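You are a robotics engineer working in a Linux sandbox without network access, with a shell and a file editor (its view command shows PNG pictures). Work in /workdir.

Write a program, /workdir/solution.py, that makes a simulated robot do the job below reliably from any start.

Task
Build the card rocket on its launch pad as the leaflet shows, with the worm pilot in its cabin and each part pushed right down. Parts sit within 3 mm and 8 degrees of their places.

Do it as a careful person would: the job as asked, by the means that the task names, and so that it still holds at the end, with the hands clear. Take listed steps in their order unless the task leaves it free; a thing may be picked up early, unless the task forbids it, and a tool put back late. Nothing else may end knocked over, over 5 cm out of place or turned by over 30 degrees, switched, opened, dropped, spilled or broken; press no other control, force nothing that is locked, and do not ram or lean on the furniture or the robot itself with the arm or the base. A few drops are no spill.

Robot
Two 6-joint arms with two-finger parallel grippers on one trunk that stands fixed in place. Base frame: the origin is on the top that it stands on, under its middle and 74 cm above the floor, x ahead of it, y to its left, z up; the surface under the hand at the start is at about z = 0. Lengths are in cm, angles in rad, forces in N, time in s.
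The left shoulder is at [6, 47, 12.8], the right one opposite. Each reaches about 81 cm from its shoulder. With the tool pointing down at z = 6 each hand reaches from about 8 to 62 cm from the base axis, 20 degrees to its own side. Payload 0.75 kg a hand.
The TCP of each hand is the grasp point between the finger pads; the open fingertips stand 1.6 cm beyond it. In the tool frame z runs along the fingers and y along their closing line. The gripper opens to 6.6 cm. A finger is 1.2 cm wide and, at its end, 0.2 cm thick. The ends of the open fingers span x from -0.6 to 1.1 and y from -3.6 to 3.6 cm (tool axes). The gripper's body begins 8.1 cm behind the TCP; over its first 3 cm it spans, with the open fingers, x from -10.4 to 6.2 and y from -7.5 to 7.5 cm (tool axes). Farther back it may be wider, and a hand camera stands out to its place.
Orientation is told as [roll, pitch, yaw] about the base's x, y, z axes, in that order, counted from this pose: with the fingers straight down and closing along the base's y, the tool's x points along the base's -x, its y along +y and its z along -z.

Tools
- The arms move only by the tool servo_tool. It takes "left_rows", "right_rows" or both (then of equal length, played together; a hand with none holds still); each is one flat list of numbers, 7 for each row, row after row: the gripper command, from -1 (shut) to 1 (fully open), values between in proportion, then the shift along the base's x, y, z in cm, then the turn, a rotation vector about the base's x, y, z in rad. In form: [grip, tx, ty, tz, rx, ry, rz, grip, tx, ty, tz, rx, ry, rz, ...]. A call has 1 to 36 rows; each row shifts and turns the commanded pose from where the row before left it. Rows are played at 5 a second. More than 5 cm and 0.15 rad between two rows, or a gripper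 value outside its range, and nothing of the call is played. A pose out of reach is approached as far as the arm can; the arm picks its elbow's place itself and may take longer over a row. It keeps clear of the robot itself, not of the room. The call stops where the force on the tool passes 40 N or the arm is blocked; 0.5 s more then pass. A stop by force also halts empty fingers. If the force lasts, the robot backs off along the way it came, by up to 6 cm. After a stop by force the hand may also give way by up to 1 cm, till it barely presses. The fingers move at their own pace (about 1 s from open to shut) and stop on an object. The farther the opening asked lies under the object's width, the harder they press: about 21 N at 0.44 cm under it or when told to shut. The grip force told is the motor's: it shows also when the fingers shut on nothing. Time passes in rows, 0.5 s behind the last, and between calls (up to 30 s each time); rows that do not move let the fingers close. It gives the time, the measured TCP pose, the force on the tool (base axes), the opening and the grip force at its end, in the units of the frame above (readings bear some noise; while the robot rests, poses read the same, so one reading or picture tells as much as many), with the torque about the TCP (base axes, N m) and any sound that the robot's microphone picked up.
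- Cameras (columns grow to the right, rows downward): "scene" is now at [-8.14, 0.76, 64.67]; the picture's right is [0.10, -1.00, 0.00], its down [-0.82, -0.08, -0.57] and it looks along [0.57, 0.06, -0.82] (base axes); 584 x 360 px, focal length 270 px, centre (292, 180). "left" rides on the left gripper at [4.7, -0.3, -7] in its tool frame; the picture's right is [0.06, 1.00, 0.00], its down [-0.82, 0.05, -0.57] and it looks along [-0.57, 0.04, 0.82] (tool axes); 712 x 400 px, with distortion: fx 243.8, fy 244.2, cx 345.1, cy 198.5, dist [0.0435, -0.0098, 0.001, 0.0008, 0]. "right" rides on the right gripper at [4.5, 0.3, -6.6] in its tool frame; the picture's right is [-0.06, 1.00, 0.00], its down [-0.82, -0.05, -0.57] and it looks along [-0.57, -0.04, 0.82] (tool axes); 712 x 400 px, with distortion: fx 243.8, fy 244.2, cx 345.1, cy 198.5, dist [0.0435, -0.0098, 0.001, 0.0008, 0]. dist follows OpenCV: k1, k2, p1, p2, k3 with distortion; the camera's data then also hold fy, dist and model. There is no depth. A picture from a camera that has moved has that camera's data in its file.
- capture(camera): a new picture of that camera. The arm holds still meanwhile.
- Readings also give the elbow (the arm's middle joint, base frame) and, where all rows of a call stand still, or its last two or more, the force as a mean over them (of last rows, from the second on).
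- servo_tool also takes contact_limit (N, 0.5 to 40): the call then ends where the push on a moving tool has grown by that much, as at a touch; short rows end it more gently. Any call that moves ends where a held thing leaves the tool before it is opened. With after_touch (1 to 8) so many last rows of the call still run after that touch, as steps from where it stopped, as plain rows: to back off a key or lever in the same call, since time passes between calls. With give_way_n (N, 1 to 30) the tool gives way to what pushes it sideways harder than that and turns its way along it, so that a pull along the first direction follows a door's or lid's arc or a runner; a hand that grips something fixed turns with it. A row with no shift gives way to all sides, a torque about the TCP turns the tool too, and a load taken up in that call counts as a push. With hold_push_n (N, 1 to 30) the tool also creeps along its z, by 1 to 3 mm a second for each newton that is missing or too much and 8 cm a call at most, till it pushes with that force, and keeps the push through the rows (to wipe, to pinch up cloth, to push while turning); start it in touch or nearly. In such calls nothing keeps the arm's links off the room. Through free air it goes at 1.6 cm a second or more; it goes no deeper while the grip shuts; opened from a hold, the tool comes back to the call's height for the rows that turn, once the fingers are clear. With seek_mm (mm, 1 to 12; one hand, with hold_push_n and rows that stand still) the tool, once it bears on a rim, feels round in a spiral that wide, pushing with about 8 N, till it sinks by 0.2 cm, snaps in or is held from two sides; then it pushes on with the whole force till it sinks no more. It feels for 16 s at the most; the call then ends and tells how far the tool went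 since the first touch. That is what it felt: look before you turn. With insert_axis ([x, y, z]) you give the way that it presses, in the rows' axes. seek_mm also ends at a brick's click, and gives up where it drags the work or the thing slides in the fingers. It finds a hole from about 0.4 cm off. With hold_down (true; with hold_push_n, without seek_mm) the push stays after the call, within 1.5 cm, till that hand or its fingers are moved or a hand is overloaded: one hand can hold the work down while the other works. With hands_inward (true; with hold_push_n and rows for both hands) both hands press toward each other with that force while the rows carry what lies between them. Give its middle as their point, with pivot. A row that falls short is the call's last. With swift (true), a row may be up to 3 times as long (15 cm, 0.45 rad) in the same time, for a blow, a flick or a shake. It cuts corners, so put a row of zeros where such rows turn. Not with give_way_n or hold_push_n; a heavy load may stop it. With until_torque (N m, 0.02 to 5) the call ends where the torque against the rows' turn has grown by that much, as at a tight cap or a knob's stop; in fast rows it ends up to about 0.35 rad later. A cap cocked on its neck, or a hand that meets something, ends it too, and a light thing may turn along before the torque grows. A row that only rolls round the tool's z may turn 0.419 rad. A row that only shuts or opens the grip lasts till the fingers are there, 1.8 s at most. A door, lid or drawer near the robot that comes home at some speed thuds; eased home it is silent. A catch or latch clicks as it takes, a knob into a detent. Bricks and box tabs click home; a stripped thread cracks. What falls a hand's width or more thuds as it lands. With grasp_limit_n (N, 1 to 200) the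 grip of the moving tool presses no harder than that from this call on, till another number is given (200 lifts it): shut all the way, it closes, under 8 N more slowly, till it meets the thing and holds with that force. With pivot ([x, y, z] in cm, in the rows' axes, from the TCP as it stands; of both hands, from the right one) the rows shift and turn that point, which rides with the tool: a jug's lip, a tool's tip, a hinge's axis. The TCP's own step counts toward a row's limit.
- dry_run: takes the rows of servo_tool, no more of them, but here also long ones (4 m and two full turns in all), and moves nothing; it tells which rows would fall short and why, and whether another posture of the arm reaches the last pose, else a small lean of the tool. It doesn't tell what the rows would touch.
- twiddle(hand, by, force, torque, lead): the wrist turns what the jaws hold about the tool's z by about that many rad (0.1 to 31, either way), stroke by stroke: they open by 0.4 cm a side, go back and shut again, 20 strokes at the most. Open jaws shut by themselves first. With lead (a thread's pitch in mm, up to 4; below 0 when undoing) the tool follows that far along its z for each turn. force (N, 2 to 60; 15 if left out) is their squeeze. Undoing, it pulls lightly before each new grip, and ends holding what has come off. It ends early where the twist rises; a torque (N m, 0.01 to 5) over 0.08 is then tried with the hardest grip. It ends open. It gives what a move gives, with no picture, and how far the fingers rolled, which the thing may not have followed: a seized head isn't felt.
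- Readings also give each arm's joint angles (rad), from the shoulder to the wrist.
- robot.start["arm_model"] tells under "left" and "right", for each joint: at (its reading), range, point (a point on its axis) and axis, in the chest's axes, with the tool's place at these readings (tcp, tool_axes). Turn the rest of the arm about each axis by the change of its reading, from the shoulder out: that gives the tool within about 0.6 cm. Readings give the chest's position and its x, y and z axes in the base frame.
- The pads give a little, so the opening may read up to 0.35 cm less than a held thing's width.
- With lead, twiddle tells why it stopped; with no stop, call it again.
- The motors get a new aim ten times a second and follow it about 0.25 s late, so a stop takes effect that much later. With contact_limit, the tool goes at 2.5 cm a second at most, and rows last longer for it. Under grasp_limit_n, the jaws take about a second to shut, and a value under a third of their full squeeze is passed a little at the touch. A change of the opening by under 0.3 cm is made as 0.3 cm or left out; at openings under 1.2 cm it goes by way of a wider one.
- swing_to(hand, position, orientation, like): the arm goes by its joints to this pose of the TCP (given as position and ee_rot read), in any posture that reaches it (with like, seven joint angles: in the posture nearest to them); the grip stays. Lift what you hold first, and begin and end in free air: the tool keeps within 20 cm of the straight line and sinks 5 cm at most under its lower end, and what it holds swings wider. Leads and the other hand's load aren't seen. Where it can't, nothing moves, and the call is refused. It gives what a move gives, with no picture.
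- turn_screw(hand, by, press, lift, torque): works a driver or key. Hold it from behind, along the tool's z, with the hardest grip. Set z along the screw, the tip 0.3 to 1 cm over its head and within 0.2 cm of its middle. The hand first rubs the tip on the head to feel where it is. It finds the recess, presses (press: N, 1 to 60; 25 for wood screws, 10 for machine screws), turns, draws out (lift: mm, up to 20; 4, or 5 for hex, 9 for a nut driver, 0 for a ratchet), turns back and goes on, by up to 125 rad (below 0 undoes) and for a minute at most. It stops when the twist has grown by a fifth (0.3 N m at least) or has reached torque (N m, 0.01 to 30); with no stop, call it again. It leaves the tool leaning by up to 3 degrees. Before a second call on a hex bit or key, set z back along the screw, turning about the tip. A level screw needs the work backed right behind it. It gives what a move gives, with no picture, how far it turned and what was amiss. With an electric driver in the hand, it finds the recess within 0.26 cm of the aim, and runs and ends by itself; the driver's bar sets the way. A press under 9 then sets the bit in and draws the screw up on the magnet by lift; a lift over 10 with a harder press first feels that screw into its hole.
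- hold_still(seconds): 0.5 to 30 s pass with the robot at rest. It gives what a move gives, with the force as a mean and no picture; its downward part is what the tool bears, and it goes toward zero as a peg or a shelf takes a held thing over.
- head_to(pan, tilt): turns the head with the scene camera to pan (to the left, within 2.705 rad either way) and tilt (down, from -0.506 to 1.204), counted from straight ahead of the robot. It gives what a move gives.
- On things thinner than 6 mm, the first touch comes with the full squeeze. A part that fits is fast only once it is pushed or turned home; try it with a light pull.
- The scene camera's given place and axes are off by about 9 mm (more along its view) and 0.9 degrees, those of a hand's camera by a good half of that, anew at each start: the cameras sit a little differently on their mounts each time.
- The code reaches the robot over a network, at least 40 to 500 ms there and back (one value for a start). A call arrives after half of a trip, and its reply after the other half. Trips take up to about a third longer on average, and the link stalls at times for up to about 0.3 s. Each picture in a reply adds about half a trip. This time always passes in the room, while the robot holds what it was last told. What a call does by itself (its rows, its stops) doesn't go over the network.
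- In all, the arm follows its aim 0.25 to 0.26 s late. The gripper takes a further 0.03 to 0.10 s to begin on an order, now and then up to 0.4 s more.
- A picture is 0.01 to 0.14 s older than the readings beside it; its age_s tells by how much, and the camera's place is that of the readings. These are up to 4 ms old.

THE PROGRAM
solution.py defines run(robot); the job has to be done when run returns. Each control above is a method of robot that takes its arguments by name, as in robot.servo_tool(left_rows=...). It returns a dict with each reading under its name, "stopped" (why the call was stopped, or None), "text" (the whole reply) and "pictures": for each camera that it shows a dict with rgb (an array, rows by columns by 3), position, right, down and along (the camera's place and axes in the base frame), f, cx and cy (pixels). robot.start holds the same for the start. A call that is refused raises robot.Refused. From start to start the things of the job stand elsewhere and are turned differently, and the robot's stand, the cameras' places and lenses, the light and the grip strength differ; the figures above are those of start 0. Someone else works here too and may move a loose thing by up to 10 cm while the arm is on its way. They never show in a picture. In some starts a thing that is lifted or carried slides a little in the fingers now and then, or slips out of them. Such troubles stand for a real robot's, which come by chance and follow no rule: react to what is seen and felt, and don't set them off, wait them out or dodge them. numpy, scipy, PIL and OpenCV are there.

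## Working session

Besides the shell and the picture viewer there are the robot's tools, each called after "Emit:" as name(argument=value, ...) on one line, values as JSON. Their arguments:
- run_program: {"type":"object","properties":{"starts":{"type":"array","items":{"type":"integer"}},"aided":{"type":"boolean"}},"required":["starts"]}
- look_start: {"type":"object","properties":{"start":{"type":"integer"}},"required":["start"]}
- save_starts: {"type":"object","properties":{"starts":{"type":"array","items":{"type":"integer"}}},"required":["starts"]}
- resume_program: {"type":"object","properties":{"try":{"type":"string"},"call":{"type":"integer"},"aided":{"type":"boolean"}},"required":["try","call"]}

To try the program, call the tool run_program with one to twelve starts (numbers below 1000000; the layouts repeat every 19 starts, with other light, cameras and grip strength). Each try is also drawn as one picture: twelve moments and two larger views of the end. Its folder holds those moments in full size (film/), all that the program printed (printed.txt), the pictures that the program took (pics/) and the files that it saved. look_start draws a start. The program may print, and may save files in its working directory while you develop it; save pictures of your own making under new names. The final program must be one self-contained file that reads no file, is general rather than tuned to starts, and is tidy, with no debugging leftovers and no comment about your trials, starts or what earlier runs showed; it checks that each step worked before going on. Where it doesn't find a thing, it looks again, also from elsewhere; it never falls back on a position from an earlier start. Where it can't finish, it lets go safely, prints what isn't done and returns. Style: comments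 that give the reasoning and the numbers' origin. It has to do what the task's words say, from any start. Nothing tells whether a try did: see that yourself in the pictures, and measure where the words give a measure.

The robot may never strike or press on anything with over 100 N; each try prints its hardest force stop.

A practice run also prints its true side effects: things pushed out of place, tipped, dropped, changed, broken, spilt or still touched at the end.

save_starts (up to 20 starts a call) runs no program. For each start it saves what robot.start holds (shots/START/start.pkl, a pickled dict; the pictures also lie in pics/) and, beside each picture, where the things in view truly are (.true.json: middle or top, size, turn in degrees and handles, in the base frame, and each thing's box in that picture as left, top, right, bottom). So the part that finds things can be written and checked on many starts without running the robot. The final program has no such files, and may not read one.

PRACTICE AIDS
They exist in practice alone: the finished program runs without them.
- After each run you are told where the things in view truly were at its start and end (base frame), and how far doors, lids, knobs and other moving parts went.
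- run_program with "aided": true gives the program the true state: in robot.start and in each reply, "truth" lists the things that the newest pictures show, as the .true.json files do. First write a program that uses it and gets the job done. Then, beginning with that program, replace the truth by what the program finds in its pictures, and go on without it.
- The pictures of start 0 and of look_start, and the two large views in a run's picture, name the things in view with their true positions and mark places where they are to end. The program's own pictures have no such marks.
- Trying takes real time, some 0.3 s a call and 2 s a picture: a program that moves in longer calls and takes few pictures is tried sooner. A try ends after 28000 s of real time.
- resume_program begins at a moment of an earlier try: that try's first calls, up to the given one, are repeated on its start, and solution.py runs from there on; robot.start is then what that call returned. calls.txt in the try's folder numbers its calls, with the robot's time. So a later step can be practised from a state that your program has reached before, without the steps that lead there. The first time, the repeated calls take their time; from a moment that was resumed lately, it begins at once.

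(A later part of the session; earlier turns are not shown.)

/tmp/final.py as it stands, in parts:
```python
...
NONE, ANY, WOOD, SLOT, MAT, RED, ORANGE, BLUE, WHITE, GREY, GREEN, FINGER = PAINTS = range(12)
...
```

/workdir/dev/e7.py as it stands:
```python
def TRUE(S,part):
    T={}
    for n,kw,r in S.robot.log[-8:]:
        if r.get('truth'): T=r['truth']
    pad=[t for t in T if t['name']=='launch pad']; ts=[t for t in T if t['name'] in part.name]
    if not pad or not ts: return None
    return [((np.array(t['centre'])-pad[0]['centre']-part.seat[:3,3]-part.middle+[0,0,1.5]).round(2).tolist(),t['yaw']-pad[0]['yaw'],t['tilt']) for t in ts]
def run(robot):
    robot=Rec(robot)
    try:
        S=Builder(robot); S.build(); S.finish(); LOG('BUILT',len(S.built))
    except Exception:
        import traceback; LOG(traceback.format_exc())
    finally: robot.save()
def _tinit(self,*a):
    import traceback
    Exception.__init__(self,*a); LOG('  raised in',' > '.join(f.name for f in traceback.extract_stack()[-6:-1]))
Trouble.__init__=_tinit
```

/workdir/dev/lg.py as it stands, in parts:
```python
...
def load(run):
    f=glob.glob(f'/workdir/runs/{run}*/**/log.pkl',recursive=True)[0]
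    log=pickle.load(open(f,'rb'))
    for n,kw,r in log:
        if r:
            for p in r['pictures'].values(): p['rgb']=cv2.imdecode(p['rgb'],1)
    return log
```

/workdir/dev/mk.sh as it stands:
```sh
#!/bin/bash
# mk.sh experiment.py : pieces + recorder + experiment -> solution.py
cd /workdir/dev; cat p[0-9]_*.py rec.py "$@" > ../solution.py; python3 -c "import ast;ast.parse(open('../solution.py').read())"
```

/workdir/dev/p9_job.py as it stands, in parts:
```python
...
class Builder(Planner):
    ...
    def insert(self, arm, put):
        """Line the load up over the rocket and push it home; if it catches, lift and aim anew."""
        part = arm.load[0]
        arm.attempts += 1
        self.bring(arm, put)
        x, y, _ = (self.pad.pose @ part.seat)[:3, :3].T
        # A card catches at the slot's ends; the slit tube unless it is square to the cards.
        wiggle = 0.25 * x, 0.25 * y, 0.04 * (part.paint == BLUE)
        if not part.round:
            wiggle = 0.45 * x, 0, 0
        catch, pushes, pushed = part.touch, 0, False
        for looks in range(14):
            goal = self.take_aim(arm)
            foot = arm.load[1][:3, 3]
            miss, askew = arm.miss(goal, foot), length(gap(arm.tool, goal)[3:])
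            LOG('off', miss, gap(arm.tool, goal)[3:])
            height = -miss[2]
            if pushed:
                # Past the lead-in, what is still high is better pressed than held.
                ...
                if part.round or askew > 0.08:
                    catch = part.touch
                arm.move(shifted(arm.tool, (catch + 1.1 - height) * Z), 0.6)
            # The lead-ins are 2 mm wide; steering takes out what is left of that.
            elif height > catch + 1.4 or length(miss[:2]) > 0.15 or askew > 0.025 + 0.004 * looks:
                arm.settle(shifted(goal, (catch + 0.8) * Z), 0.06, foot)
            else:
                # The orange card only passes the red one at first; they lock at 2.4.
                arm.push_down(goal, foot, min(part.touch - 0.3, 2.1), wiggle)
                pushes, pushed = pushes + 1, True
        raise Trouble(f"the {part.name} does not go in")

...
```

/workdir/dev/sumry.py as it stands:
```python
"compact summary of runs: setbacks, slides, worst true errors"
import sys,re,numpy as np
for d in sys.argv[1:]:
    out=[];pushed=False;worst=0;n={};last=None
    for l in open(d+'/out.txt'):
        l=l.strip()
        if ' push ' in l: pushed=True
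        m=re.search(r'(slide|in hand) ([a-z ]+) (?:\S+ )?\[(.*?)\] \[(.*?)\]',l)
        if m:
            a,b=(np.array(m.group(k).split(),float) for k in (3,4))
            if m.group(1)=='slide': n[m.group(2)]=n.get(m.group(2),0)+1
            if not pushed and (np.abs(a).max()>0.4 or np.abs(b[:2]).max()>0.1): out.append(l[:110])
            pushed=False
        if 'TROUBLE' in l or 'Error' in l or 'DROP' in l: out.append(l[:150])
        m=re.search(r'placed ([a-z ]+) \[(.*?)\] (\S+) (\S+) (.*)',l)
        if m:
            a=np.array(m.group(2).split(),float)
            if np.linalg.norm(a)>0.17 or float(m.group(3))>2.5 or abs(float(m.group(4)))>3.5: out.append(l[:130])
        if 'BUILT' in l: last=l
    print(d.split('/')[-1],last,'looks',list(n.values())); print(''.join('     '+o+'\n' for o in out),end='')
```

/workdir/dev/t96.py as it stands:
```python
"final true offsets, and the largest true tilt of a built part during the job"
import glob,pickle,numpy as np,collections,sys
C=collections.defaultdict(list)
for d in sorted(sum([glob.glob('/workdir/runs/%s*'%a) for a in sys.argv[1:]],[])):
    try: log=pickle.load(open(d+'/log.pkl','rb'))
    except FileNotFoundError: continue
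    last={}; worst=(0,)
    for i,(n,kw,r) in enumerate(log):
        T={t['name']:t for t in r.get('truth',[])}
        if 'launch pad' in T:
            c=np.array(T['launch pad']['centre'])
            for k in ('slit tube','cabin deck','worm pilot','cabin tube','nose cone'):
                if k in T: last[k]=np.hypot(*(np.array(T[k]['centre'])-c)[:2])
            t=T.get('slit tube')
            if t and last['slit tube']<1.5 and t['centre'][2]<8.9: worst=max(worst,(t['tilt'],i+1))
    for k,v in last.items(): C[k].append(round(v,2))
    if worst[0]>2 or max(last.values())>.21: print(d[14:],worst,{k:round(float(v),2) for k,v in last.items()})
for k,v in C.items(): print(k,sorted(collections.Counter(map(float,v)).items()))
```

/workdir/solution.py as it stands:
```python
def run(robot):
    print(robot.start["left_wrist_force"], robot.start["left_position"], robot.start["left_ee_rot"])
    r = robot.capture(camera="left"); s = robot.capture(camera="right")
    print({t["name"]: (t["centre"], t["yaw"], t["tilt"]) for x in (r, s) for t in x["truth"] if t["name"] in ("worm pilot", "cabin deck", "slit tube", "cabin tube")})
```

Emit:
resume_program(try="038_start19013", call=510, aided=true)

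```text
start 19013: the program ran to its end; ended at 824 s after 2 calls; force stops 0; side effects: rocket cabin is still touched; picture: runs/049_start19013/film.png
truly, at the start (base frame, cm): launch pad middle [31.0, -7.3, 2.4], turned -93.0 degrees; fin card middle [17.9, 1.4, 3.6], turned -93.0 degrees; fin card middle [17.1, -14.6, 3.6], turned -93.0 degrees; slit tube middle [22.5, 12.2, 4.5], turned 99.0 degrees; cabin deck middle [39.6, -26.3, 2.7], turned -3.0 degrees; worm pilot middle [25.3, -32.6, 1.1], turned 164.0 degrees; cabin tube middle [39.3, 17.7, 3.6], turned -18.0 degrees; nose cone middle [29.6, -24.2, 4.2], turned -93.0 degrees; rocket project board middle [38.5, -7.7, 1.2], turned -93.0 degrees; rocket leaflet middle [54.3, -8.5, 14.2], turned -93.0 degrees
truly, at the end (base frame, cm): launch pad middle [31.0, -7.2, 2.4], turned -94.0 degrees; fin card middle [31.0, -7.3, 5.4], turned -94.0 degrees; fin card middle [31.0, -7.3, 5.4], turned 176.0 degrees; slit tube middle [30.9, -7.3, 8.4], turned 86.0 degrees; cabin deck middle [30.9, -7.4, 12.3], turned -2.0 degrees; worm pilot middle [30.9, -7.4, 15.5], turned -88.0 degrees; cabin tube middle [30.9, -7.3, 17.0], turned -94.0 degrees; nose cone middle [29.6, -24.2, 4.2], turned -93.0 degrees; rocket project board middle [38.5, -7.7, 1.2], turned -93.0 degrees; rocket leaflet middle [54.3, -8.5, 14.2], turned -93.0 degrees
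[-0.9, -0.1, 2.6] [30.78, -6.69, 20.27] [-0.009, -0.59, -0.883]
{'slit tube': ([30.9, -7.3, 8.4], 86.0, 0), 'cabin deck': ([30.9, -7.4, 12.3], -2.0, 0), 'worm pilot': ([30.9, -7.4, 15.5], -88.0, 0), 'cabin tube': ([30.9, -7.3, 17.0], -94.0, 0)}
```

Emit:
resume_program(try="042_start19015", call=356, aided=true)

```text
start 19015: the program ran to its end; ended at 540 s after 2 calls; force stops 0; side effects: rocket cabin is still touched; picture: runs/050_start19015/film.png
truly, at the start (base frame, cm): launch pad middle [33.0, -8.6, 2.4], turned -93.0 degrees; fin card middle [19.9, 0.0, 3.6], turned -93.0 degrees; fin card middle [19.2, -16.0, 3.6], turned -93.0 degrees; slit tube middle [19.0, 18.5, 3.6], turned -49.0 degrees; cabin deck middle [13.8, -20.2, 2.7], turned -165.0 degrees; worm pilot middle [29.3, -29.1, 3.4], turned -116.0 degrees; cabin tube middle [40.8, 19.8, 3.2], turned 136.0 degrees; nose cone middle [21.3, -30.4, 4.2], turned 74.0 degrees; rocket project board middle [40.5, -9.0, 1.2], turned -93.0 degrees; rocket leaflet middle [56.3, -9.7, 14.2], turned -93.0 degrees
truly, at the end (base frame, cm): launch pad middle [33.0, -8.6, 2.4], turned -93.0 degrees; fin card middle [33.1, -8.5, 5.4], turned -93.0 degrees; fin card middle [33.0, -8.5, 5.4], turned 177.0 degrees; slit tube middle [33.1, -8.5, 8.4], turned -93.0 degrees; cabin deck middle [33.1, -8.5, 12.3], turned -167.0 degrees; worm pilot middle [33.1, -8.5, 15.5], turned -92.0 degrees; cabin tube middle [33.1, -8.5, 16.9], turned 86.0 degrees; nose cone middle [21.3, -30.4, 4.2], turned 74.0 degrees; rocket project board middle [40.5, -9.0, 1.2], turned -93.0 degrees; rocket leaflet middle [56.3, -9.7, 14.2], turned -93.0 degrees
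[7.1, -15.4, 5.7] [32.8, -8.12, 20.26] [-0.03, -0.607, -1.173]
{'slit tube': ([33.1, -8.5, 8.4], -93.0, 0), 'cabin deck': ([33.1, -8.5, 12.3], -167.0, 0), 'worm pilot': ([33.1, -8.5, 15.5], -92.0, 0), 'cabin tube': ([33.1, -8.5, 16.9], 86.0, 0)}
```

Emit:
resume_program(try="042_start19015", call=363, aided=true)

```text
start 19015: the program ran to its end; ended at 550 s after 2 calls; force stops 0; side effects: rocket cabin is still touched; picture: runs/051_start19015/film.png
truly, at the start (base frame, cm): launch pad middle [33.0, -8.6, 2.4], turned -93.0 degrees; fin card middle [19.9, 0.0, 3.6], turned -93.0 degrees; fin card middle [19.2, -16.0, 3.6], turned -93.0 degrees; slit tube middle [19.0, 18.5, 3.6], turned -49.0 degrees; cabin deck middle [13.8, -20.2, 2.7], turned -165.0 degrees; worm pilot middle [29.3, -29.1, 3.4], turned -116.0 degrees; cabin tube middle [40.8, 19.8, 3.2], turned 136.0 degrees; nose cone middle [21.3, -30.4, 4.2], turned 74.0 degrees; rocket project board middle [40.5, -9.0, 1.2], turned -93.0 degrees; rocket leaflet middle [56.3, -9.7, 14.2], turned -93.0 degrees
truly, at the end (base frame, cm): launch pad middle [33.0, -8.6, 2.4], turned -93.0 degrees; fin card middle [33.0, -8.6, 5.4], turned -93.0 degrees; fin card middle [33.0, -8.6, 5.4], turned 177.0 degrees; slit tube middle [33.1, -8.6, 8.4], turned -93.0 degrees; cabin deck middle [33.2, -8.5, 12.5], turned -163.0 degrees; worm pilot middle [33.4, -8.3, 15.6], turned -88.0 degrees; cabin tube middle [33.2, -8.5, 17.1], turned 86.0 degrees; nose cone middle [21.3, -30.4, 4.2], turned 74.0 degrees; rocket project board middle [40.5, -9.0, 1.2], turned -93.0 degrees; rocket leaflet middle [56.3, -9.7, 14.2], turned -93.0 degrees
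[0.9, -3.0, 4.6] [32.87, -8.04, 20.49] [-0.03, -0.623, -1.176]
{'slit tube': ([33.1, -8.6, 8.4], -93.0, 1), 'cabin deck': ([33.2, -8.5, 12.5], -163.0, 5), 'worm pilot': ([33.4, -8.3, 15.6], -88.0, 5), 'cabin tube': ([33.2, -8.5, 17.1], 86.0, 1)}
```

```bash
cd /workdir; cat dev/pushes.py; python3 dev/pushes.py "cabin tube" runs/03[3-57]_* | cut -c1-230
```

```text
import re,sys,glob
for f in sys.argv[2:]:
    part=None; cur=[]
    for l in open(f+'/out.txt'):
        m=re.match(r'\[\d+\] plan (.*?) (left|right)',l)
        if m: part=m[1]
        m=re.match(r'\[\d+\] push (\d+) \[(.*?)\] \[(.*?)\] \[(.*?)\]',l)
        if m: cur.append((float(m[2].split()[2]),float(m[4].split()[2]),'W'*(m[1]=='9')))
        elif cur:
            if sys.argv[1] in part: print(f[5:],part[:6],' '.join('%s%.2f:%.0f'%(c,-a,b) for a,b,c in cur))
            cur=[]
033_start9501 cabin  1.75:-1 1.75:-5 1.93:-2 1.78:-5 1.59:-4 1.63:4 1.10:4 0.61:5 0.43:5 0.09:6 -0.00:11
033_start9505 cabin  1.04:5 1.08:6 W0.91:-3 0.98:4 0.70:7 0.53:7 0.41:8 0.24:8 -0.07:8 -0.05:-2 -0.03:0 0.00:4 -0.05:5
033_start9516 cabin  1.27:4 0.77:6 0.52:6 0.29:8 -0.10:8 -0.09:10
033_start9517 cabin  1.35:4 0.99:4 0.98:5 W1.10:-4 1.15:3 0.80:5 0.47:6 0.16:8 -0.10:8 -0.14:7
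033_start9520 cabin  2.15:4 1.10:3 0.78:4 0.78:5 W0.72:-5 0.77:2 0.77:4 0.48:6 0.23:6 0.16:4 0.04:-0 0.04:2 0.02:4 -0.05:7
033_start9524 cabin  1.55:3 1.22:4 1.02:3 0.84:4 0.83:4 0.61:5 0.34:5 0.08:6 0.02:6
033_start9535 cabin  1.60:-5 1.72:-1 1.88:2 1.78:-3 1.61:0 1.48:0 0.76:3 0.72:3 0.41:6 0.37:6 W-0.12:-1 -0.12:4 -0.17:12
033_start9536 cabin  1.67:3 1.37:3 1.01:3 0.82:4 0.68:7 0.50:7 0.35:7 0.06:6 -0.09:9
033_start9543 cabin  1.49:4 1.15:4 1.21:3 1.04:-1 0.97:-4 1.16:-5 1.19:-1 1.10:5 0.81:7 0.74:2 0.62:7 0.45:8 0.16:9 W0.04:0 0.03:-3 0.03:5
033_start9555 cabin  1.51:5 1.26:4 1.05:4 0.77:5 0.70:5 W0.81:-4 0.82:4 0.74:-3 0.75:2 0.81:-4 0.74:1 0.70:5 W-0.08:-2 -0.10:7 -0.14:4 -0.12:12
034_start11400 cabin  1.66:3 1.22:2 1.01:3 0.78:6 0.61:7 0.60:2 0.59:-1 0.59:5 0.41:3 0.39:1 0.38:6 W-0.04:12 -0.04:12
034_start11402 cabin  1.54:3 1.27:4 0.90:4 0.75:5 0.67:6 0.46:7 0.34:6 0.27:6 W0.28:1 0.00:4 -0.04:8
034_start11404 cabin  1.70:-3 1.72:2 1.39:-2 1.22:2 1.00:4 0.65:8 0.46:6 0.01:8 0.00:12
034_start11407 cabin  1.47:3 1.19:4 0.93:5 0.79:5 0.70:7 0.33:8 0.05:8 -0.03:9
034_start11408 cabin  1.33:4 1.11:3 0.99:3 0.81:4 0.60:5 0.43:5 0.19:6 0.04:6 0.03:0 0.02:-1 -0.06:8
034_start11409 cabin  1.33:4 1.21:4 1.03:3 0.89:3 0.72:5 0.67:4 0.37:5 0.19:5 0.04:6 0.04:5 0.04:-0 0.11:-3 0.15:3 0.07:4 0.04:10
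034_start11411 cabin  1.85:3 1.47:4 1.14:4 0.98:4 0.78:5 0.72:-1 0.70:5 W0.76:2 0.57:-1 0.59:2 0.57:-3 0.49:-2 0.47:3 0.46:3 0.15:1 0.06:7 0.05:14
034_start11412 cabin  1.81:1 1.78:-5 1.83:-4 1.88:-4 1.76:-4 1.65:-1 1.49:3 1.09:8 0.47:5 0.24:5 0.01:5 -0.28:7
034_start11414 cabin  1.70:3 1.54:4 1.26:3 1.00:4 0.74:7 0.55:7 0.56:0 0.52:-2 0.52:3 0.51:7 W0.27:6 0.12:8 -0.10:11
034_start11418 cabin  1.48:5 1.20:5 0.80:6 0.69:7 0.63:-5 0.65:3 0.67:4 0.64:-4 0.54:7 0.47:4 0.44:-1 0.09:-3 0.06:4 -0.03:14
035_start13301 cabin  1.51:4 1.53:2 1.33:3 0.83:4 0.82:4 0.82:7 W0.82:-2 0.82:4 0.81:2 0.81:-2 0.81:-2 0.71:1 0.70:4 0.53:1 0.38:2 0.31:9 W-0.02:0 -0.02:11
035_start13303 cabin  1.95:-4 1.96:-5 1.83:-1 1.81:4 1.37:-0 1.17:3 0.98:3 0.70:6 0.41:7 0.15:7 -0.03:15
035_start13306 cabin  2.09:5 2.07:2 2.06:-1 2.03:-5 2.05:-2 1.86:-2 1.89:4 1.69:3 1.32:1 0.98:3 0.87:3 0.75:6 0.20:7 -0.07:8 -0.48:12
035_start13310 cabin  1.28:3 1.09:4 0.80:1 0.72:8 0.67:9 W0.49:0 0.45:2 0.41:-3 0.41:1 0.42:5 0.34:2 0.11:-0 0.09:8
035_start13313 cabin  1.37:3 0.97:3 0.79:5 0.60:5 0.55:6 W0.41:2 0.43:-2 0.43:2 0.26:4 0.26:-1 0.23:-1 0.22:1 0.20:6 W0.03:11 0.06:12
035_start13315 cabin  0.98:4 0.83:7 0.51:7 0.31:7 -0.06:7 -0.11:9
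035_start13316 cabin  1.40:3 1.25:3 0.93:3 0.78:4 0.60:6 0.45:6 0.25:6 0.22:6 W0.01:-1 0.01:3 -0.06:6
035_start13317 cabin  1.60:4 1.51:3 1.18:4 0.82:5 0.68:6 0.63:8 W0.60:-4 0.76:-5 1.04:-6 0.63:-5 0.66:2 0.45:9 -0.07:12
035_start9505 cabin  1.12:4 0.83:4 0.78:4 0.78:7 W0.77:-1 0.78:-5 0.83:2 0.86:0 0.89:-5 0.79:-5 0.80:3 0.47:8 0.34:3 0.33:6 W-0.09:2 -0.08:11
035_start9535 cabin  1.63:2 1.18:-2 1.18:0 0.87:2 0.74:5 0.66:6 0.52:6 0.52:0 0.52:2 0.49:-3 0.51:3 0.42:7 0.14:7 -0.05:10
037_start17100 cabin  2.09:1 1.79:4 1.54:3 1.15:3 1.10:7 W1.49:3 1.43:1 1.36:-3 0.85:-1 0.87:2 0.65:5 0.16:7 -0.03:8 -0.05:12
037_start17102 cabin  1.70:3 1.49:4 1.22:3 1.13:3 1.12:0 1.09:-1 1.08:2 1.11:4 1.01:-0 0.96:1 0.86:6 0.62:6 0.45:0 0.26:5 0.09:8 -0.02:11
037_start17107 cabin  1.81:-1 1.84:0 1.64:3 1.47:4 1.28:4 1.07:4 0.81:4 0.68:5 0.36:6 0.09:6 -0.06:8 -0.20:9
037_start17111 cabin  1.69:3 1.25:3 1.01:4 0.89:4 0.84:6 W0.53:4 0.50:6 0.40:7 0.16:7 0.11:7
037_start17111 cabin  2.89:4 2.63:4 2.28:6 2.07:11 1.91:14 1.87:14 1.86:16 1.86:12
037_start17112 cabin  1.79:3 1.44:4 0.99:3 0.87:1 0.84:5 W1.23:2 1.21:2 1.17:-1 1.19:-0 1.10:1 0.83:-1 0.74:8 0.66:4 0.54:7 0.42:5 0.26:8 -0.07:14
037_start17115 cabin  1.05:4 0.90:5 0.87:4 0.69:4 0.45:5 0.32:3 0.30:-1 0.28:4 0.07:5 0.06:4 0.07:-1 0.07:3 0.07:6
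```

```bash
cd /workdir/dev; python3 - <<'E'
s=open('p9_job.py').read()
old='''        wiggle = 0.25 * x, 0.25 * y, 0.04 * (part.paint == BLUE)
        if not part.round:
            wiggle = 0.45 * x, 0, 0
'''
new='''        wiggle, firm = (0.25 * x, 0.25 * y, 0.04 * (part.paint == BLUE)), 3
        if not part.round:
            wiggle = 0.45 * x, 0, 0
        elif part.paint == WHITE:       # the cabin grips the deck: a wiggle would shake the pilot
            wiggle, firm = None, 5
'''
assert old in s; s=s.replace(old,new)
old='''min(part.touch - 0.3, 2.1), wiggle)'''
assert old in s; s=s.replace(old,'''min(part.touch - 0.3, 2.1), wiggle, firm)''')
open('p9_job.py','w').write(s)
E
python3 fin.py /tmp/check.py; ./mk.sh e7.py
```

```text
1955 lines
```

Emit:
run_program(starts=[19000,19001,19005,19006,19009,19010,19011,19012,19013,19015], aided=true)

```text
start 19000: the program ran to its end; ended at 705 s after 463 calls; force stops 0; side effects: none; picture: runs/052_start19000/film.png
truly, at the start (base frame, cm): launch pad middle [33.6, -0.2, 2.4], turned -89.0 degrees; fin card middle [20.0, 7.6, 3.6], turned -89.0 degrees; fin card middle [20.3, -8.4, 3.6], turned -89.0 degrees; slit tube middle [29.0, 25.3, 4.0], turned 72.0 degrees; cabin deck middle [43.2, -14.9, 2.7], turned -12.0 degrees; worm pilot middle [23.5, -16.3, 3.4], turned -116.0 degrees; cabin tube middle [37.4, 16.4, 4.1], turned 19.0 degrees; nose cone middle [32.4, -21.4, 4.2], turned -157.0 degrees; rocket project board middle [41.1, -0.1, 1.2], turned -89.0 degrees; rocket leaflet middle [57.0, 0.2, 14.2], turned -89.0 degrees
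truly, at the end (base frame, cm): launch pad middle [33.8, -0.4, 2.4], turned -90.0 degrees; fin card middle [33.8, -0.3, 5.4], turned -90.0 degrees; slit tube middle [33.8, -0.3, 8.4], turned 90.0 degrees; cabin deck middle [33.8, -0.4, 12.3], turned 17.0 degrees; worm pilot middle [33.9, -0.4, 15.5], turned -89.0 degrees; cabin tube middle [33.8, -0.4, 16.2], turned -1.0 degrees; nose cone middle [33.8, -0.5, 21.5], turned -158.0 degrees; blue tape gun middle [31.4, 67.7, 2.9], turned 5.0 degrees; rocket project board middle [41.1, -0.1, 1.2], turned -89.0 degrees
The rocket is built.

start 19001: the program ran to its end; ended at 681 s after 476 calls; force stops 0; side effects: none; picture: runs/052_start19001/film.png
truly, at the start (base frame, cm): launch pad middle [31.9, -4.8, 2.4], turned 143.0 degrees; fin card middle [15.9, 0.9, 3.6], turned -80.0 degrees; fin card middle [18.7, -14.9, 3.6], turned -80.0 degrees; slit tube middle [22.5, 15.1, 4.5], turned 71.0 degrees; cabin deck middle [41.9, -19.3, 2.7], turned -80.0 degrees; worm pilot middle [24.8, -25.0, 3.4], turned 7.0 degrees; cabin tube middle [32.0, 16.7, 4.1], turned 160.0 degrees; nose cone middle [15.7, -22.9, 4.2], turned -3.0 degrees; rocket leaflet middle [53.6, -0.5, 14.2], turned -80.0 degrees; rocket project board middle [38.0, -3.3, 1.2], turned -80.0 degrees
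truly, at the end (base frame, cm): launch pad middle [31.9, -4.7, 2.4], turned 143.0 degrees; fin card middle [31.9, -4.7, 5.4], turned -37.0 degrees; fin card middle [31.9, -4.7, 5.4], turned -127.0 degrees; slit tube middle [31.9, -4.7, 8.4], turned 53.0 degrees; cabin deck middle [31.9, -4.7, 12.3], turned -68.0 degrees; worm pilot middle [31.9, -4.8, 15.5], turned 142.0 degrees; cabin tube middle [31.9, -4.7, 16.2], turned 143.0 degrees; nose cone middle [31.9, -4.8, 21.5], turned -20.0 degrees; blue tape gun middle [26.3, 62.7, 2.9], turned 5.0 degrees; rocket project board middle [37.9, -3.3, 1.2], turned -80.0 degrees; rocket leaflet middle [53.6, -0.5, 14.2], turned -80.0 degrees
The rocket is built.

start 19005: the program ran to its end; ended at 608 s after 474 calls; force stops 0; side effects: none; picture: runs/052_start19005/film.png
truly, at the start (base frame, cm): launch pad middle [37.5, -2.4, 2.4], turned 160.0 degrees; fin card middle [24.2, 9.4, 3.6], turned -96.0 degrees; fin card middle [22.6, -6.5, 3.6], turned -96.0 degrees; slit tube middle [46.0, 21.8, 4.5], turned 55.0 degrees; cabin deck middle [21.5, -17.3, 2.7], turned -79.0 degrees; worm pilot middle [32.6, -16.6, 3.4], turned -76.0 degrees; cabin tube middle [24.5, 21.4, 4.1], turned -114.0 degrees; nose cone middle [42.3, -20.7, 4.2], turned 144.0 degrees; rocket project board middle [44.3, -0.6, 1.2], turned -96.0 degrees; rocket leaflet middle [60.1, -2.1, 14.2], turned -96.0 degrees
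truly, at the end (base frame, cm): launch pad middle [37.6, -2.4, 2.4], turned 160.0 degrees; fin card middle [37.6, -2.4, 5.4], turned -20.0 degrees; fin card middle [37.6, -2.4, 5.4], turned -110.0 degrees; slit tube middle [37.6, -2.4, 8.4], turned 70.0 degrees; cabin deck middle [37.6, -2.4, 12.3], turned -93.0 degrees; cabin tube middle [37.6, -2.4, 16.2], turned -111.0 degrees; nose cone middle [37.6, -2.4, 21.5], turned 167.0 degrees; blue tape gun middle [31.4, 67.7, 2.9], turned 5.0 degrees; rocket project board middle [44.3, -0.6, 1.2], turned -96.0 degrees
The rocket is built.

start 19006: the program ran to its end; ended at 649 s after 471 calls; force stops 0; side effects: none; picture: runs/052_start19006/film.png
truly, at the start (base frame, cm): launch pad middle [28.7, -2.5, 2.4], turned -90.0 degrees; fin card middle [15.2, 5.5, 3.6], turned -90.0 degrees; fin card middle [15.2, -10.5, 3.6], turned -90.0 degrees; slit tube middle [22.4, 23.1, 4.0], turned 140.0 degrees; cabin deck middle [36.5, -25.3, 2.7], turned 59.0 degrees; worm pilot middle [22.6, -21.3, 3.4], turned -95.0 degrees; cabin tube middle [37.3, 25.5, 3.2], turned 142.0 degrees; nose cone middle [29.0, -17.2, 4.2], turned -84.0 degrees; rocket leaflet middle [52.1, -2.5, 14.2], turned -90.0 degrees; rocket project board middle [36.2, -2.5, 1.2], turned -90.0 degrees
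truly, at the end (base frame, cm): launch pad middle [28.7, -2.5, 2.4], turned -90.0 degrees; fin card middle [28.7, -2.5, 5.4], turned -90.0 degrees; fin card middle [28.7, -2.5, 5.4], turned 180.0 degrees; slit tube middle [28.7, -2.5, 8.4], turned 179.0 degrees; cabin deck middle [28.7, -2.6, 12.3], turned 90.0 degrees; worm pilot middle [28.8, -2.6, 15.5], turned -90.0 degrees; cabin tube middle [28.7, -2.6, 16.2], turned 90.0 degrees; nose cone middle [28.7, -2.6, 21.5], turned -82.0 degrees; rocket project board middle [36.2, -2.5, 1.2], turned -90.0 degrees; rocket leaflet middle [52.1, -2.5, 14.2], turned -90.0 degrees; blue tape gun middle [21.3, 67.7, 2.9], turned 5.0 degrees
The rocket is built.

start 19009: the program ran to its end; ended at 739 s after 557 calls; force stops 0; side effects: none; picture: runs/052_start19009/film.png
truly, at the start (base frame, cm): launch pad middle [31.9, -7.8, 2.4], turned -95.0 degrees; fin card middle [19.1, 1.3, 3.6], turned -95.0 degrees; fin card middle [17.8, -14.7, 3.6], turned -95.0 degrees; slit tube middle [26.7, 12.8, 4.5], turned 53.0 degrees; cabin deck middle [16.6, -26.6, 2.7], turned -114.0 degrees; worm pilot middle [25.2, -32.9, 1.1], turned 175.0 degrees; cabin tube middle [37.5, 12.3, 4.1], turned 5.0 degrees; nose cone middle [34.7, -24.6, 4.2], turned 0.0 degrees; rocket project board middle [39.4, -8.4, 1.2], turned -95.0 degrees; rocket leaflet middle [55.2, -9.6, 14.2], turned -95.0 degrees
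truly, at the end (base frame, cm): launch pad middle [31.8, -8.1, 2.4], turned -95.0 degrees; fin card middle [31.9, -8.1, 5.4], turned -94.0 degrees; fin card middle [31.9, -8.1, 5.4], turned 175.0 degrees; slit tube middle [31.9, -8.1, 8.4], turned 85.0 degrees; cabin deck middle [31.9, -8.1, 12.3], turned -174.0 degrees; worm pilot middle [31.9, -8.1, 15.5], turned -94.0 degrees; cabin tube middle [31.9, -8.1, 16.2], turned -6.0 degrees; nose cone middle [31.8, -8.1, 21.5], turned 29.0 degrees; rocket project board middle [39.4, -8.4, 1.2], turned -95.0 degrees; blue tape gun middle [26.4, 62.7, 2.9], turned 5.0 degrees; rocket leaflet middle [55.2, -9.6, 14.2], turned -95.0 degrees
Setback: something is in the right hand's way.
The rocket is built.

start 19010: the program ran to its end; ended at 597 s after 469 calls; force stops 0; side effects: none; picture: runs/052_start19010/film.png
truly, at the start (base frame, cm): launch pad middle [28.7, -2.5, 2.4], turned -90.0 degrees; fin card middle [15.2, 5.5, 3.6], turned -90.0 degrees; fin card middle [15.2, -10.5, 3.6], turned -90.0 degrees; slit tube middle [27.9, 18.5, 4.5], turned 114.0 degrees; cabin deck middle [37.3, -21.9, 2.7], turned 165.0 degrees; worm pilot middle [19.6, -26.7, 2.5], turned 102.0 degrees; cabin tube middle [19.4, 16.7, 4.1], turned -58.0 degrees; nose cone middle [2.7, -16.4, 2.0], turned 72.0 degrees; rocket leaflet middle [52.1, -2.5, 14.2], turned -90.0 degrees; rocket project board middle [36.2, -2.5, 1.2], turned -90.0 degrees
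truly, at the end (base frame, cm): launch pad middle [28.6, -2.5, 2.4], turned -90.0 degrees; fin card middle [28.6, -2.5, 5.4], turned -90.0 degrees; fin card middle [28.6, -2.5, 5.4], turned -180.0 degrees; slit tube middle [28.6, -2.5, 8.4], turned 90.0 degrees; cabin deck middle [28.6, -2.5, 12.3], turned -165.0 degrees; worm pilot middle [28.5, -2.4, 15.5], turned -91.0 degrees; cabin tube middle [28.5, -2.5, 16.2], turned -90.0 degrees; nose cone middle [28.5, -2.4, 21.5], turned 3.0 degrees; rocket project board middle [36.2, -2.5, 1.2], turned -90.0 degrees; rocket leaflet middle [52.1, -2.5, 14.2], turned -90.0 degrees; blue tape gun middle [21.3, 67.7, 2.9], turned 5.0 degrees
The rocket is built.

start 19011: the program ran to its end; ended at 604 s after 439 calls; force stops 0; side effects: none; picture: runs/052_start19011/film.png
truly, at the start (base frame, cm): launch pad middle [35.3, -0.1, 2.4], turned -81.0 degrees; fin card middle [20.8, 5.8, 3.6], turned -81.0 degrees; fin card middle [23.2, -10.1, 3.6], turned -81.0 degrees; slit tube middle [32.4, 25.5, 4.0], turned -177.0 degrees; cabin deck middle [46.4, -21.4, 2.7], turned 20.0 degrees; worm pilot middle [30.4, -23.7, 3.4], turned 37.0 degrees; cabin tube middle [19.9, 20.7, 4.1], turned 63.0 degrees; nose cone middle [23.1, -22.6, 4.2], turned -18.0 degrees; rocket project board middle [42.7, 1.1, 1.2], turned -81.0 degrees; rocket leaflet middle [58.4, 3.5, 14.2], turned -81.0 degrees
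truly, at the end (base frame, cm): launch pad middle [35.3, -0.1, 2.4], turned -81.0 degrees; fin card middle [35.3, -0.1, 5.4], turned -81.0 degrees; slit tube middle [35.3, -0.1, 8.4], turned -171.0 degrees; cabin deck middle [35.3, -0.1, 12.3], turned 50.0 degrees; worm pilot middle [35.3, -0.1, 15.5], turned -81.0 degrees; cabin tube middle [35.2, -0.2, 16.2], turned 98.0 degrees; nose cone middle [35.2, -0.2, 21.5], turned -19.0 degrees; blue tape gun middle [31.3, 67.7, 2.9], turned 5.0 degrees; rocket project board middle [42.7, 1.1, 1.2], turned -81.0 degrees
The rocket is built.

start 19012: the program ran to its end; ended at 692 s after 490 calls; force stops 0; side effects: none; picture: runs/052_start19012/film.png
truly, at the start (base frame, cm): launch pad middle [33.4, -1.3, 2.4], turned -81.0 degrees; fin card middle [18.8, 4.5, 3.6], turned -81.0 degrees; fin card middle [21.2, -11.3, 3.6], turned -81.0 degrees; slit tube middle [26.2, 20.0, 4.5], turned -144.0 degrees; cabin deck middle [42.4, -24.6, 2.3], turned 99.0 degrees; worm pilot middle [33.7, -16.1, 3.4], turned -175.0 degrees; cabin tube middle [27.4, 12.3, 4.1], turned -167.0 degrees; nose cone middle [34.0, -21.5, 4.2], turned 15.0 degrees; rocket project board middle [40.8, -0.2, 1.2], turned -81.0 degrees; rocket leaflet middle [56.4, 2.2, 14.2], turned -81.0 degrees
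truly, at the end (base frame, cm): launch pad middle [33.4, -1.3, 2.4], turned -81.0 degrees; fin card middle [33.4, -1.3, 5.4], turned -81.0 degrees; fin card middle [33.4, -1.3, 5.4], turned -171.0 degrees; slit tube middle [33.4, -1.3, 8.4], turned -171.0 degrees; cabin deck middle [33.4, -1.3, 12.3], turned -179.0 degrees; worm pilot middle [33.4, -1.3, 15.5], turned -81.0 degrees; cabin tube middle [33.4, -1.3, 16.2], turned -173.0 degrees; nose cone middle [33.4, -1.3, 21.5], turned 46.0 degrees; blue tape gun middle [31.4, 67.7, 2.9], turned 5.0 degrees; rocket project board middle [40.8, -0.2, 1.2], turned -81.0 degrees
Setback: the cabin deck is no longer where it was.
The rocket is built.

start 19013: the program ran to its end; ended at 869 s after 530 calls; force stops 0; side effects: none; picture: runs/052_start19013/film.png
truly, at the start (base frame, cm): launch pad middle [31.0, -7.3, 2.4], turned -93.0 degrees; fin card middle [17.9, 1.4, 3.6], turned -93.0 degrees; fin card middle [17.1, -14.6, 3.6], turned -93.0 degrees; slit tube middle [22.5, 12.2, 4.5], turned 99.0 degrees; cabin deck middle [39.6, -26.3, 2.7], turned -3.0 degrees; worm pilot middle [25.3, -32.6, 1.1], turned 164.0 degrees; cabin tube middle [39.3, 17.7, 3.6], turned -18.0 degrees; nose cone middle [29.6, -24.2, 4.2], turned -93.0 degrees; rocket project board middle [38.5, -7.7, 1.2], turned -93.0 degrees; rocket leaflet middle [54.3, -8.5, 14.2], turned -93.0 degrees
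truly, at the end (base frame, cm): launch pad middle [31.0, -7.2, 2.4], turned -93.0 degrees; fin card middle [31.0, -7.2, 5.4], turned -93.0 degrees; fin card middle [31.0, -7.2, 5.4], turned 177.0 degrees; slit tube middle [31.0, -7.2, 8.4], turned 87.0 degrees; cabin deck middle [31.1, -7.2, 12.3], turned 27.0 degrees; worm pilot middle [31.1, -7.1, 15.5], turned -92.0 degrees; cabin tube middle [31.1, -7.2, 16.2], turned -94.0 degrees; nose cone middle [31.1, -7.2, 21.5], turned -92.0 degrees; rocket project board middle [38.5, -7.7, 1.2], turned -93.0 degrees; blue tape gun middle [26.3, 62.7, 2.9], turned 5.0 degrees; rocket leaflet middle [54.3, -8.5, 14.2], turned -93.0 degrees
The rocket is built.

start 19015: the program ran to its end; ended at 737 s after 495 calls; force stops 0; side effects: none; picture: runs/052_start19015/film.png
truly, at the start (base frame, cm): launch pad middle [33.0, -8.6, 2.4], turned -93.0 degrees; fin card middle [19.9, 0.0, 3.6], turned -93.0 degrees; fin card middle [19.2, -16.0, 3.6], turned -93.0 degrees; slit tube middle [19.0, 18.5, 3.6], turned -49.0 degrees; cabin deck middle [13.8, -20.2, 2.7], turned -165.0 degrees; worm pilot middle [29.3, -29.1, 3.4], turned -116.0 degrees; cabin tube middle [40.8, 19.8, 3.2], turned 136.0 degrees; nose cone middle [21.3, -30.4, 4.2], turned 74.0 degrees; rocket project board middle [40.5, -9.0, 1.2], turned -93.0 degrees; rocket leaflet middle [56.3, -9.7, 14.2], turned -93.0 degrees
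truly, at the end (base frame, cm): launch pad middle [33.0, -8.6, 2.4], turned -93.0 degrees; fin card middle [33.1, -8.6, 5.4], turned -93.0 degrees; fin card middle [33.1, -8.6, 5.4], turned 177.0 degrees; slit tube middle [33.1, -8.6, 8.4], turned -93.0 degrees; cabin deck middle [33.1, -8.6, 12.3], turned -138.0 degrees; worm pilot middle [33.1, -8.6, 15.5], turned -94.0 degrees; cabin tube middle [33.1, -8.6, 16.2], turned 86.0 degrees; nose cone middle [33.2, -8.6, 21.5], turned 67.0 degrees; rocket project board middle [40.5, -9.0, 1.2], turned -93.0 degrees; blue tape gun middle [26.3, 62.7, 2.9], turned 5.0 degrees; rocket leaflet middle [56.3, -9.7, 14.2], turned -93.0 degrees
The rocket is built.
```

```bash
cd /workdir; python3 dev/pushes.py "cabin tube" runs/052_* | cut -c1-200; timeout 250 python3 dev/hazard.py 052; timeout 200 python3 dev/t96.py 052; python3 dev/sumry.py runs/052_*; grep -n -B8 -A12 "TROUBLE" runs/052_start19009/out.txt | cut -c1-170
```

```text
052_start19000 cabin  1.45:4 1.29:3 0.97:4 0.73:5 0.69:6 0.69:7 0.68:6 0.67:3 0.66:1 0.65:7 0.48:2 0.42:7 0.27:10 -0.02:10
052_start19001 cabin  1.93:3 1.33:3 1.03:4 0.91:4 0.89:3 0.71:-1 0.73:-2 0.77:2 0.73:4 0.68:3 0.68:-1 0.67:5 0.44:8 0.22:0 0.17:5 0.15:10 -0.06:9 -0.21:14
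052_start19005 cabin  2.06:4 1.21:5 1.11:5 0.83:5 0.82:6 0.80:5 0.60:6 0.39:5 0.37:1 0.33:-2 0.33:1 0.22:6 0.20:0 0.20:5 -0.01:2 -0.03:9
052_start19006 cabin  1.99:1 1.76:4 1.47:6 0.94:4 0.90:4 0.73:8 0.67:8 0.66:5 0.64:4 0.41:9 0.14:9 -0.19:12
052_start19009 cabin  1.69:3 1.29:4 1.21:4 0.88:5 0.80:5 0.72:5 0.70:1 0.59:7 0.23:6 0.02:7 -0.02:8
052_start19010 cabin  1.66:5 1.41:4 1.16:4 0.86:5 0.79:3 0.74:6 0.73:8 0.69:6 0.63:-4 0.67:-1 0.70:2 0.59:-1 0.38:-0 0.33:4 0.10:8 -0.29:10
052_start19011 cabin  1.24:4 1.21:4 0.77:4 0.66:5 0.46:5 0.12:4 -0.04:6 -0.05:7
052_start19012 cabin  1.73:4 1.00:4 0.81:4 0.78:5 0.78:6 0.73:-1 0.76:3 0.79:-4 0.79:3 0.77:6 0.50:6 0.41:1 0.32:9 0.06:9 -0.08:15
052_start19013 cabin  1.48:4 1.26:3 1.23:2 1.02:3 0.86:5 0.86:1 0.82:-1 0.84:3 0.88:4 0.84:3 0.83:0 0.77:1 0.75:7 0.58:8 0.19:9 0.01:8 -0.09:10
052_start19015 cabin  2.06:4 1.57:5 0.96:4 0.91:4 0.86:5 0.79:5 0.78:-1 0.79:-3 0.81:4 0.78:1 0.76:7 0.67:-4 0.64:2 0.65:7 0.42:9 0.20:1 0.09:8 -0.06:10
052_start19000 Fz 13@151 plan orange fin | tilt 1@281 plan cabin deck | []
052_start19001 Fz 14@405 plan cabin tube | tilt 2@216 plan slit tube | []
052_start19005 Fz 15@89 plan red fin | tilt 2@222 plan slit tube | ['nose cone 2.6@426']
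052_start19006 Fz 14@154 plan orange fin | tilt 0@472 plan nose cone | []
052_start19009 Fz 13@236 plan slit tube | tilt 1@292 plan cabin deck | []
052_start19010 Fz 13@146 plan orange fin | tilt 2@388 plan cabin tube | []
052_start19011 Fz 11@81 plan red fin | tilt 1@375 plan cabin tube | []
052_start19012 Fz 15@429 plan cabin tube | tilt 2@208 plan slit tube | ['cabin deck 6.4@230']
052_start19013 Fz 13@76 plan red fin | tilt 1@233 plan slit tube | []
052_start19015 Fz 16@148 plan orange fin | tilt 3@213 plan slit tube | []
052_start19015 (3, 213) {'slit tube': 0.1, 'cabin deck': 0.1, 'worm pilot': 0.1, 'cabin tube': 0.1, 'nose cone': 0.2}
slit tube [(0.0, 7), (0.1, 3)]
cabin deck [(0.0, 6), (0.1, 4)]
worm pilot [(0.0, 2), (0.1, 5), (0.14, 3)]
cabin tube [(0.0, 4), (0.1, 5), (0.14, 1)]
nose cone [(0.0, 3), (0.1, 4), (0.14, 2), (0.2, 1)]
052_start19000 [464] BUILT 7 looks [3, 3, 3, 3, 3, 3, 3]
052_start19001 [477] BUILT 7 looks [3, 3, 3, 3, 3, 4, 3]
     [64] slide red fin card [ 0.016 -0.324  0.618] [-0.003 -0.017 -0.022]
     [188] in hand slit tube 0.702 [0.095 0.006 0.424] [ 0.002 -0.029 -0.029] 4.51
052_start19005 [475] BUILT 7 looks [3, 3, 3, 3, 3, 3, 3]
052_start19006 [472] BUILT 7 looks [3, 3, 3, 3, 3, 3, 3]
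052_start19009 [558] BUILT 7 looks [3, 3, 3, 3, 3, 3, 3]
     [331] TROUBLE something is in the right hand's way
052_start19010 [470] BUILT 7 looks [3, 3, 3, 3, 3, 3, 3]
052_start19011 [440] BUILT 7 looks [3, 3, 2, 3, 3, 3, 3]
     [248] in hand cabin deck 0.757 [0.152 0.007 0.568] [-0.001  0.002  0.   ] 5.04
     [412] in hand nose cone 0.93 [0.17  0.007 0.666] [ 0.012  0.01  -0.004] 4.61
052_start19012 [491] BUILT 7 looks [3, 3, 3, 3, 3, 3, 3]
     [231] TROUBLE the cabin deck is no longer where it was
052_start19013 [531] BUILT 7 looks [3, 3, 4, 3, 3, 4, 3]
052_start19015 [496] BUILT 7 looks [3, 3, 3, 3, 3, 3, 5]
     [120] slide orange fin card [ 0.042 -0.003  0.401] [ 0.002 -0.067  0.001]
256-[306]   there cabin tube 0.925 [0.175 0.454 0.235]
257-[306]   there nose cone 0.974 [-0.021 -0.405  0.084]
258-[309] inspect worm pilot 0.731 [ 25.195 -32.967   0.866] 84.986
259-[311] inspect worm pilot 0.768 [ 24.956 -32.738   0.93 ] 86.931
260-[311] spin worm pilot 20.996 [3, -2, -2, -2, -3, -4, -6, -8, -7, 8, 6, -11, -14, -11, 19, 21, -11, -13, -11, 8, 10, -5, -5, -4, -2, -1, -2, 0, 0, 0, 0, 0, 0, 0, 0, 0,
261-[311] aside worm pilot right 1.386 put [ 0.421  0.729 -0.54 ] [-0.27  -0.468 -0.841] at [  7.599 -11.825   0.   ] [0. 0. 1.]
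262-[314] hover 0.836 [-0.128 -0.147 -0.009  0.04   0.075  0.01 ]
263-[331]   raised in advance > set_aside > pick > settle > feel_way
264:[331] TROUBLE something is in the right hand's way
265-[337]   there launch pad 0.939 [-0.02  -0.001  0.   ]
266-[337]   there worm pilot 0.692 [ 0.022 -0.019  0.036]
267-[337]   there cabin tube 0.925 [0.174 0.455 0.236]
268-[337]   there nose cone 0.974 [-0.02  -0.398  0.089]
269-[340] inspect worm pilot 0.763 [ 25.258 -32.991   0.831] 84.484
270-[342] inspect worm pilot 0.753 [ 24.949 -32.769   0.983] 86.244
271-[342] spin worm pilot 19.809 [1, -1, -2, -2, -3, -3, -6, -8, -6, 9, 5, -10, -14, -11, 14, 20, -11, -12, -11, 2, 8, -4, -5, -4, -2, -1, -1, 0, 0, 0, 0, 0, 0, 0, 0, 0, 
272-[342] aside worm pilot right 1.546 put [ 0.421  0.729 -0.54 ] [-0.27  -0.468 -0.841] at [  7.599 -11.825   0.   ] [0. 0. 1.]
273-[345] hover 0.836 [-0.131 -0.091 -0.033  0.049  0.068  0.012]
274-[357] settled [ 0.033 -0.024 -0.   ] [-0.004  0.002 -0.004]
275-[358] took [0.059 0.023 0.066] 1.98
276-[360] in hand worm pilot 0.69 [-0.047 -0.011 -0.215] [-0.016 -0.018 -0.017] 1.98
```

```bash
cd /workdir; cat > /tmp/a.py <<'E'
import pickle,numpy as np
np.set_printoptions(precision=2,suppress=True)
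log=pickle.load(open('runs/052_start19009/log.pkl','rb'))
for i in list(range(314,336))+list(range(345,359)):
    n,kw,r=log[i]
    if n=='servo_tool' and 'right_rows' in kw:
        w=[(t['centre'],t['tilt']) for t in r['truth'] if t['name']=='worm pilot']
        print(i,np.array(kw['right_rows']).reshape(-1,7).sum(0)[1:4],r['right_position'],r['right_ee_rot'],r['right_wrist_force'],w)
E
python3 /tmp/a.py; ls runs/052_start19009/pics | grep "png" | sed -n '78,92p' | tr '\n' ' '
```

```text
314 [ 0.16  0.31 -0.64] [25.11, -35.97, 7.03] [-0.009, 0.534, -1.686] [1.2, -1.4, 3.5] [([25.2, -32.9, 1.1], 88)]
315 [ 0.11  0.23 -0.62] [25.22, -35.74, 6.35] [-0.017, 0.543, -1.691] [0.5, -1.7, 5.1] [([25.2, -32.9, 1.1], 88)]
316 [ 0.11  0.23 -0.62] [25.25, -35.5, 5.8] [-0.026, 0.55, -1.697] [1.4, -0.6, 4.8] [([25.2, -32.9, 1.1], 88)]
317 [ 0.11  0.23 -0.62] [25.35, -35.3, 5.22] [-0.037, 0.557, -1.703] [1.3, -0.7, 4.1] [([25.2, -32.9, 1.1], 88)]
318 [ 0.11  0.23 -0.62] [25.51, -35.07, 4.56] [-0.047, 0.564, -1.709] [1.8, -0.9, 4.3] [([25.2, -32.9, 1.1], 88)]
319 [ 0.11  0.23 -0.63] [25.65, -34.79, 3.92] [-0.056, 0.573, -1.712] [1.4, -0.8, 5.1] [([25.2, -32.9, 1.1], 88)]
320 [-0.    0.37 -0.33] [25.62, -34.42, 3.61] [-0.055, 0.572, -1.714] [1.2, -1.8, 4.5] [([25.2, -32.9, 1.1], 88)]
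321 [-0.    0.36 -0.33] [25.68, -34.07, 3.26] [-0.055, 0.572, -1.716] [2.1, -1.7, 3.4] [([25.2, -32.9, 1.1], 88)]
322 [-0.    0.36 -0.33] [25.68, -33.78, 2.97] [-0.056, 0.575, -1.716] [1.7, -1.7, 4.8] [([25.2, -32.9, 1.1], 88)]
323 [-0.03  0.09 -0.31] [25.69, -33.68, 2.65] [-0.056, 0.575, -1.716] [1.2, -1.5, 4.0] [([25.2, -32.9, 1.1], 88)]
324 [-0.03 -0.01 -0.31] [25.64, -33.63, 2.44] [-0.056, 0.575, -1.716] [1.5, -2.3, 4.5] [([25.2, -32.9, 1.1], 88)]
325 [ 0.03 -0.07 -0.3 ] [25.61, -33.61, 2.08] [-0.056, 0.574, -1.712] [1.9, -1.0, 3.4] [([25.2, -32.9, 1.1], 88)]
326 [ 0.08 -0.08 -0.  ] [25.58, -33.6, 1.97] [-0.059, 0.574, -1.714] [-0.1, -0.6, 4.5] [([25.2, -32.9, 1.1], 88)]
327 [ 0.11 -0.09 -0.  ] [25.59, -33.63, 1.97] [-0.056, 0.574, -1.709] [-2.6, 3.2, 4.6] [([25.2, -32.9, 1.1], 88)]
328 [ 0.1  -0.06 -0.  ] [25.6, -33.65, 1.97] [-0.058, 0.576, -1.709] [-4.3, 4.2, 5.0] [([25.2, -32.9, 1.1], 88)]
329 [ 0.1  -0.04 -0.  ] [25.59, -33.67, 1.95] [-0.055, 0.579, -1.704] [-6.3, 4.4, 8.4] [([25.2, -32.9, 1.1], 88)]
330 [ 0.11 -0.03 -0.  ] [25.61, -33.67, 1.95] [-0.057, 0.579, -1.704] [-10.5, -0.2, 12.3] [([25.2, -32.9, 1.1], 88)]
332 [0. 0. 0.] [25.63, -33.68, 1.95] [-0.057, 0.579, -1.702] [-10.5, 0.4, 12.8] [([25.2, -32.9, 1.1], 88)]
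333 [ 0.33 -0.98  2.6 ] [25.73, -34.89, 3.81] [-0.058, 0.578, -1.707] [-2.4, 0.6, -5.6] [([25.2, -32.9, 1.1], 88)]
334 [-0.07 -1.07  1.73] [25.75, -35.84, 5.54] [-0.045, 0.578, -1.695] [-1.1, 1.8, -6.4] [([25.2, -32.9, 1.1], 88)]
335 [ 1.78  3.14 18.96] [28.25, -32.82, 24.08] [0.033, -0.086, 0.598] [0.6, -0.2, -5.0] [([25.2, -32.9, 1.1], 88)]
345 [ 0.15  0.33 -0.62] [25.03, -35.98, 7.01] [-0.009, 0.52, -1.686] [1.3, -1.9, 4.7] [([25.2, -32.9, 1.1], 88)]
346 [ 0.1   0.26 -0.61] [25.12, -35.65, 6.31] [-0.017, 0.538, -1.688] [0.4, -0.6, 4.0] [([25.2, -32.9, 1.1], 88)]
347 [ 0.1   0.26 -0.61] [25.3, -35.45, 5.75] [-0.026, 0.545, -1.695] [1.3, -1.3, 4.4] [([25.2, -32.9, 1.1], 88)]
348 [ 0.1   0.26 -0.61] [25.41, -35.2, 5.16] [-0.035, 0.551, -1.7] [1.3, -0.4, 3.7] [([25.2, -32.9, 1.1], 88)]
349 [ 0.1   0.26 -0.61] [25.49, -34.88, 4.5] [-0.044, 0.56, -1.705] [-0.8, -0.5, 3.0] [([25.2, -32.9, 1.1], 88)]
350 [ 0.1   0.26 -0.61] [25.56, -34.61, 3.88] [-0.051, 0.571, -1.705] [1.5, -0.9, 3.9] [([25.2, -32.9, 1.1], 88)]
351 [ 0.02  0.31 -0.31] [25.66, -34.34, 3.68] [-0.049, 0.576, -1.709] [1.1, -0.8, 3.8] [([25.2, -32.9, 1.1], 88)]
352 [ 0.02  0.31 -0.31] [25.67, -34.01, 3.33] [-0.051, 0.576, -1.709] [2.3, -1.3, 5.5] [([25.2, -32.9, 1.1], 88)]
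353 [ 0.02  0.31 -0.31] [25.68, -33.68, 3.02] [-0.051, 0.576, -1.709] [1.7, -0.6, 4.3] [([25.2, -32.9, 1.1], 88)]
354 [-0.03  0.02 -0.31] [25.63, -33.66, 2.74] [-0.051, 0.576, -1.707] [1.3, -1.6, 3.7] [([25.2, -32.9, 1.1], 88)]
355 [ 0.03 -0.01 -0.31] [25.62, -33.65, 2.4] [-0.049, 0.576, -1.705] [1.1, -1.3, 3.8] [([25.2, -32.9, 1.1], 88)]
356 [ 0.05 -0.02 -0.25] [25.65, -33.64, 2.14] [-0.051, 0.576, -1.705] [1.1, 0.0, 3.8] [([25.2, -32.9, 1.1], 88)]
357 [0. 0. 0.] [25.62, -33.69, 2.08] [-0.052, 0.574, -1.707] [1.5, 0.5, 4.0] [([25.2, -32.9, 1.1], 88)]
358 [0.54 0.13 4.07] [25.75, -33.66, 5.46] [-0.035, 0.574, -1.695] [-1.4, -1.3, -6.7] [([25.4, -33.0, 4.4], 88)]
380_right.png 384_right.png 399_right.png 402_right.png 420_scene.png 423_right.png 425_right.png 427_right.png 430_right.png 445_right.png 447_right.png 450_right.png 451_left.png 463_right.png 464_left.png 
```

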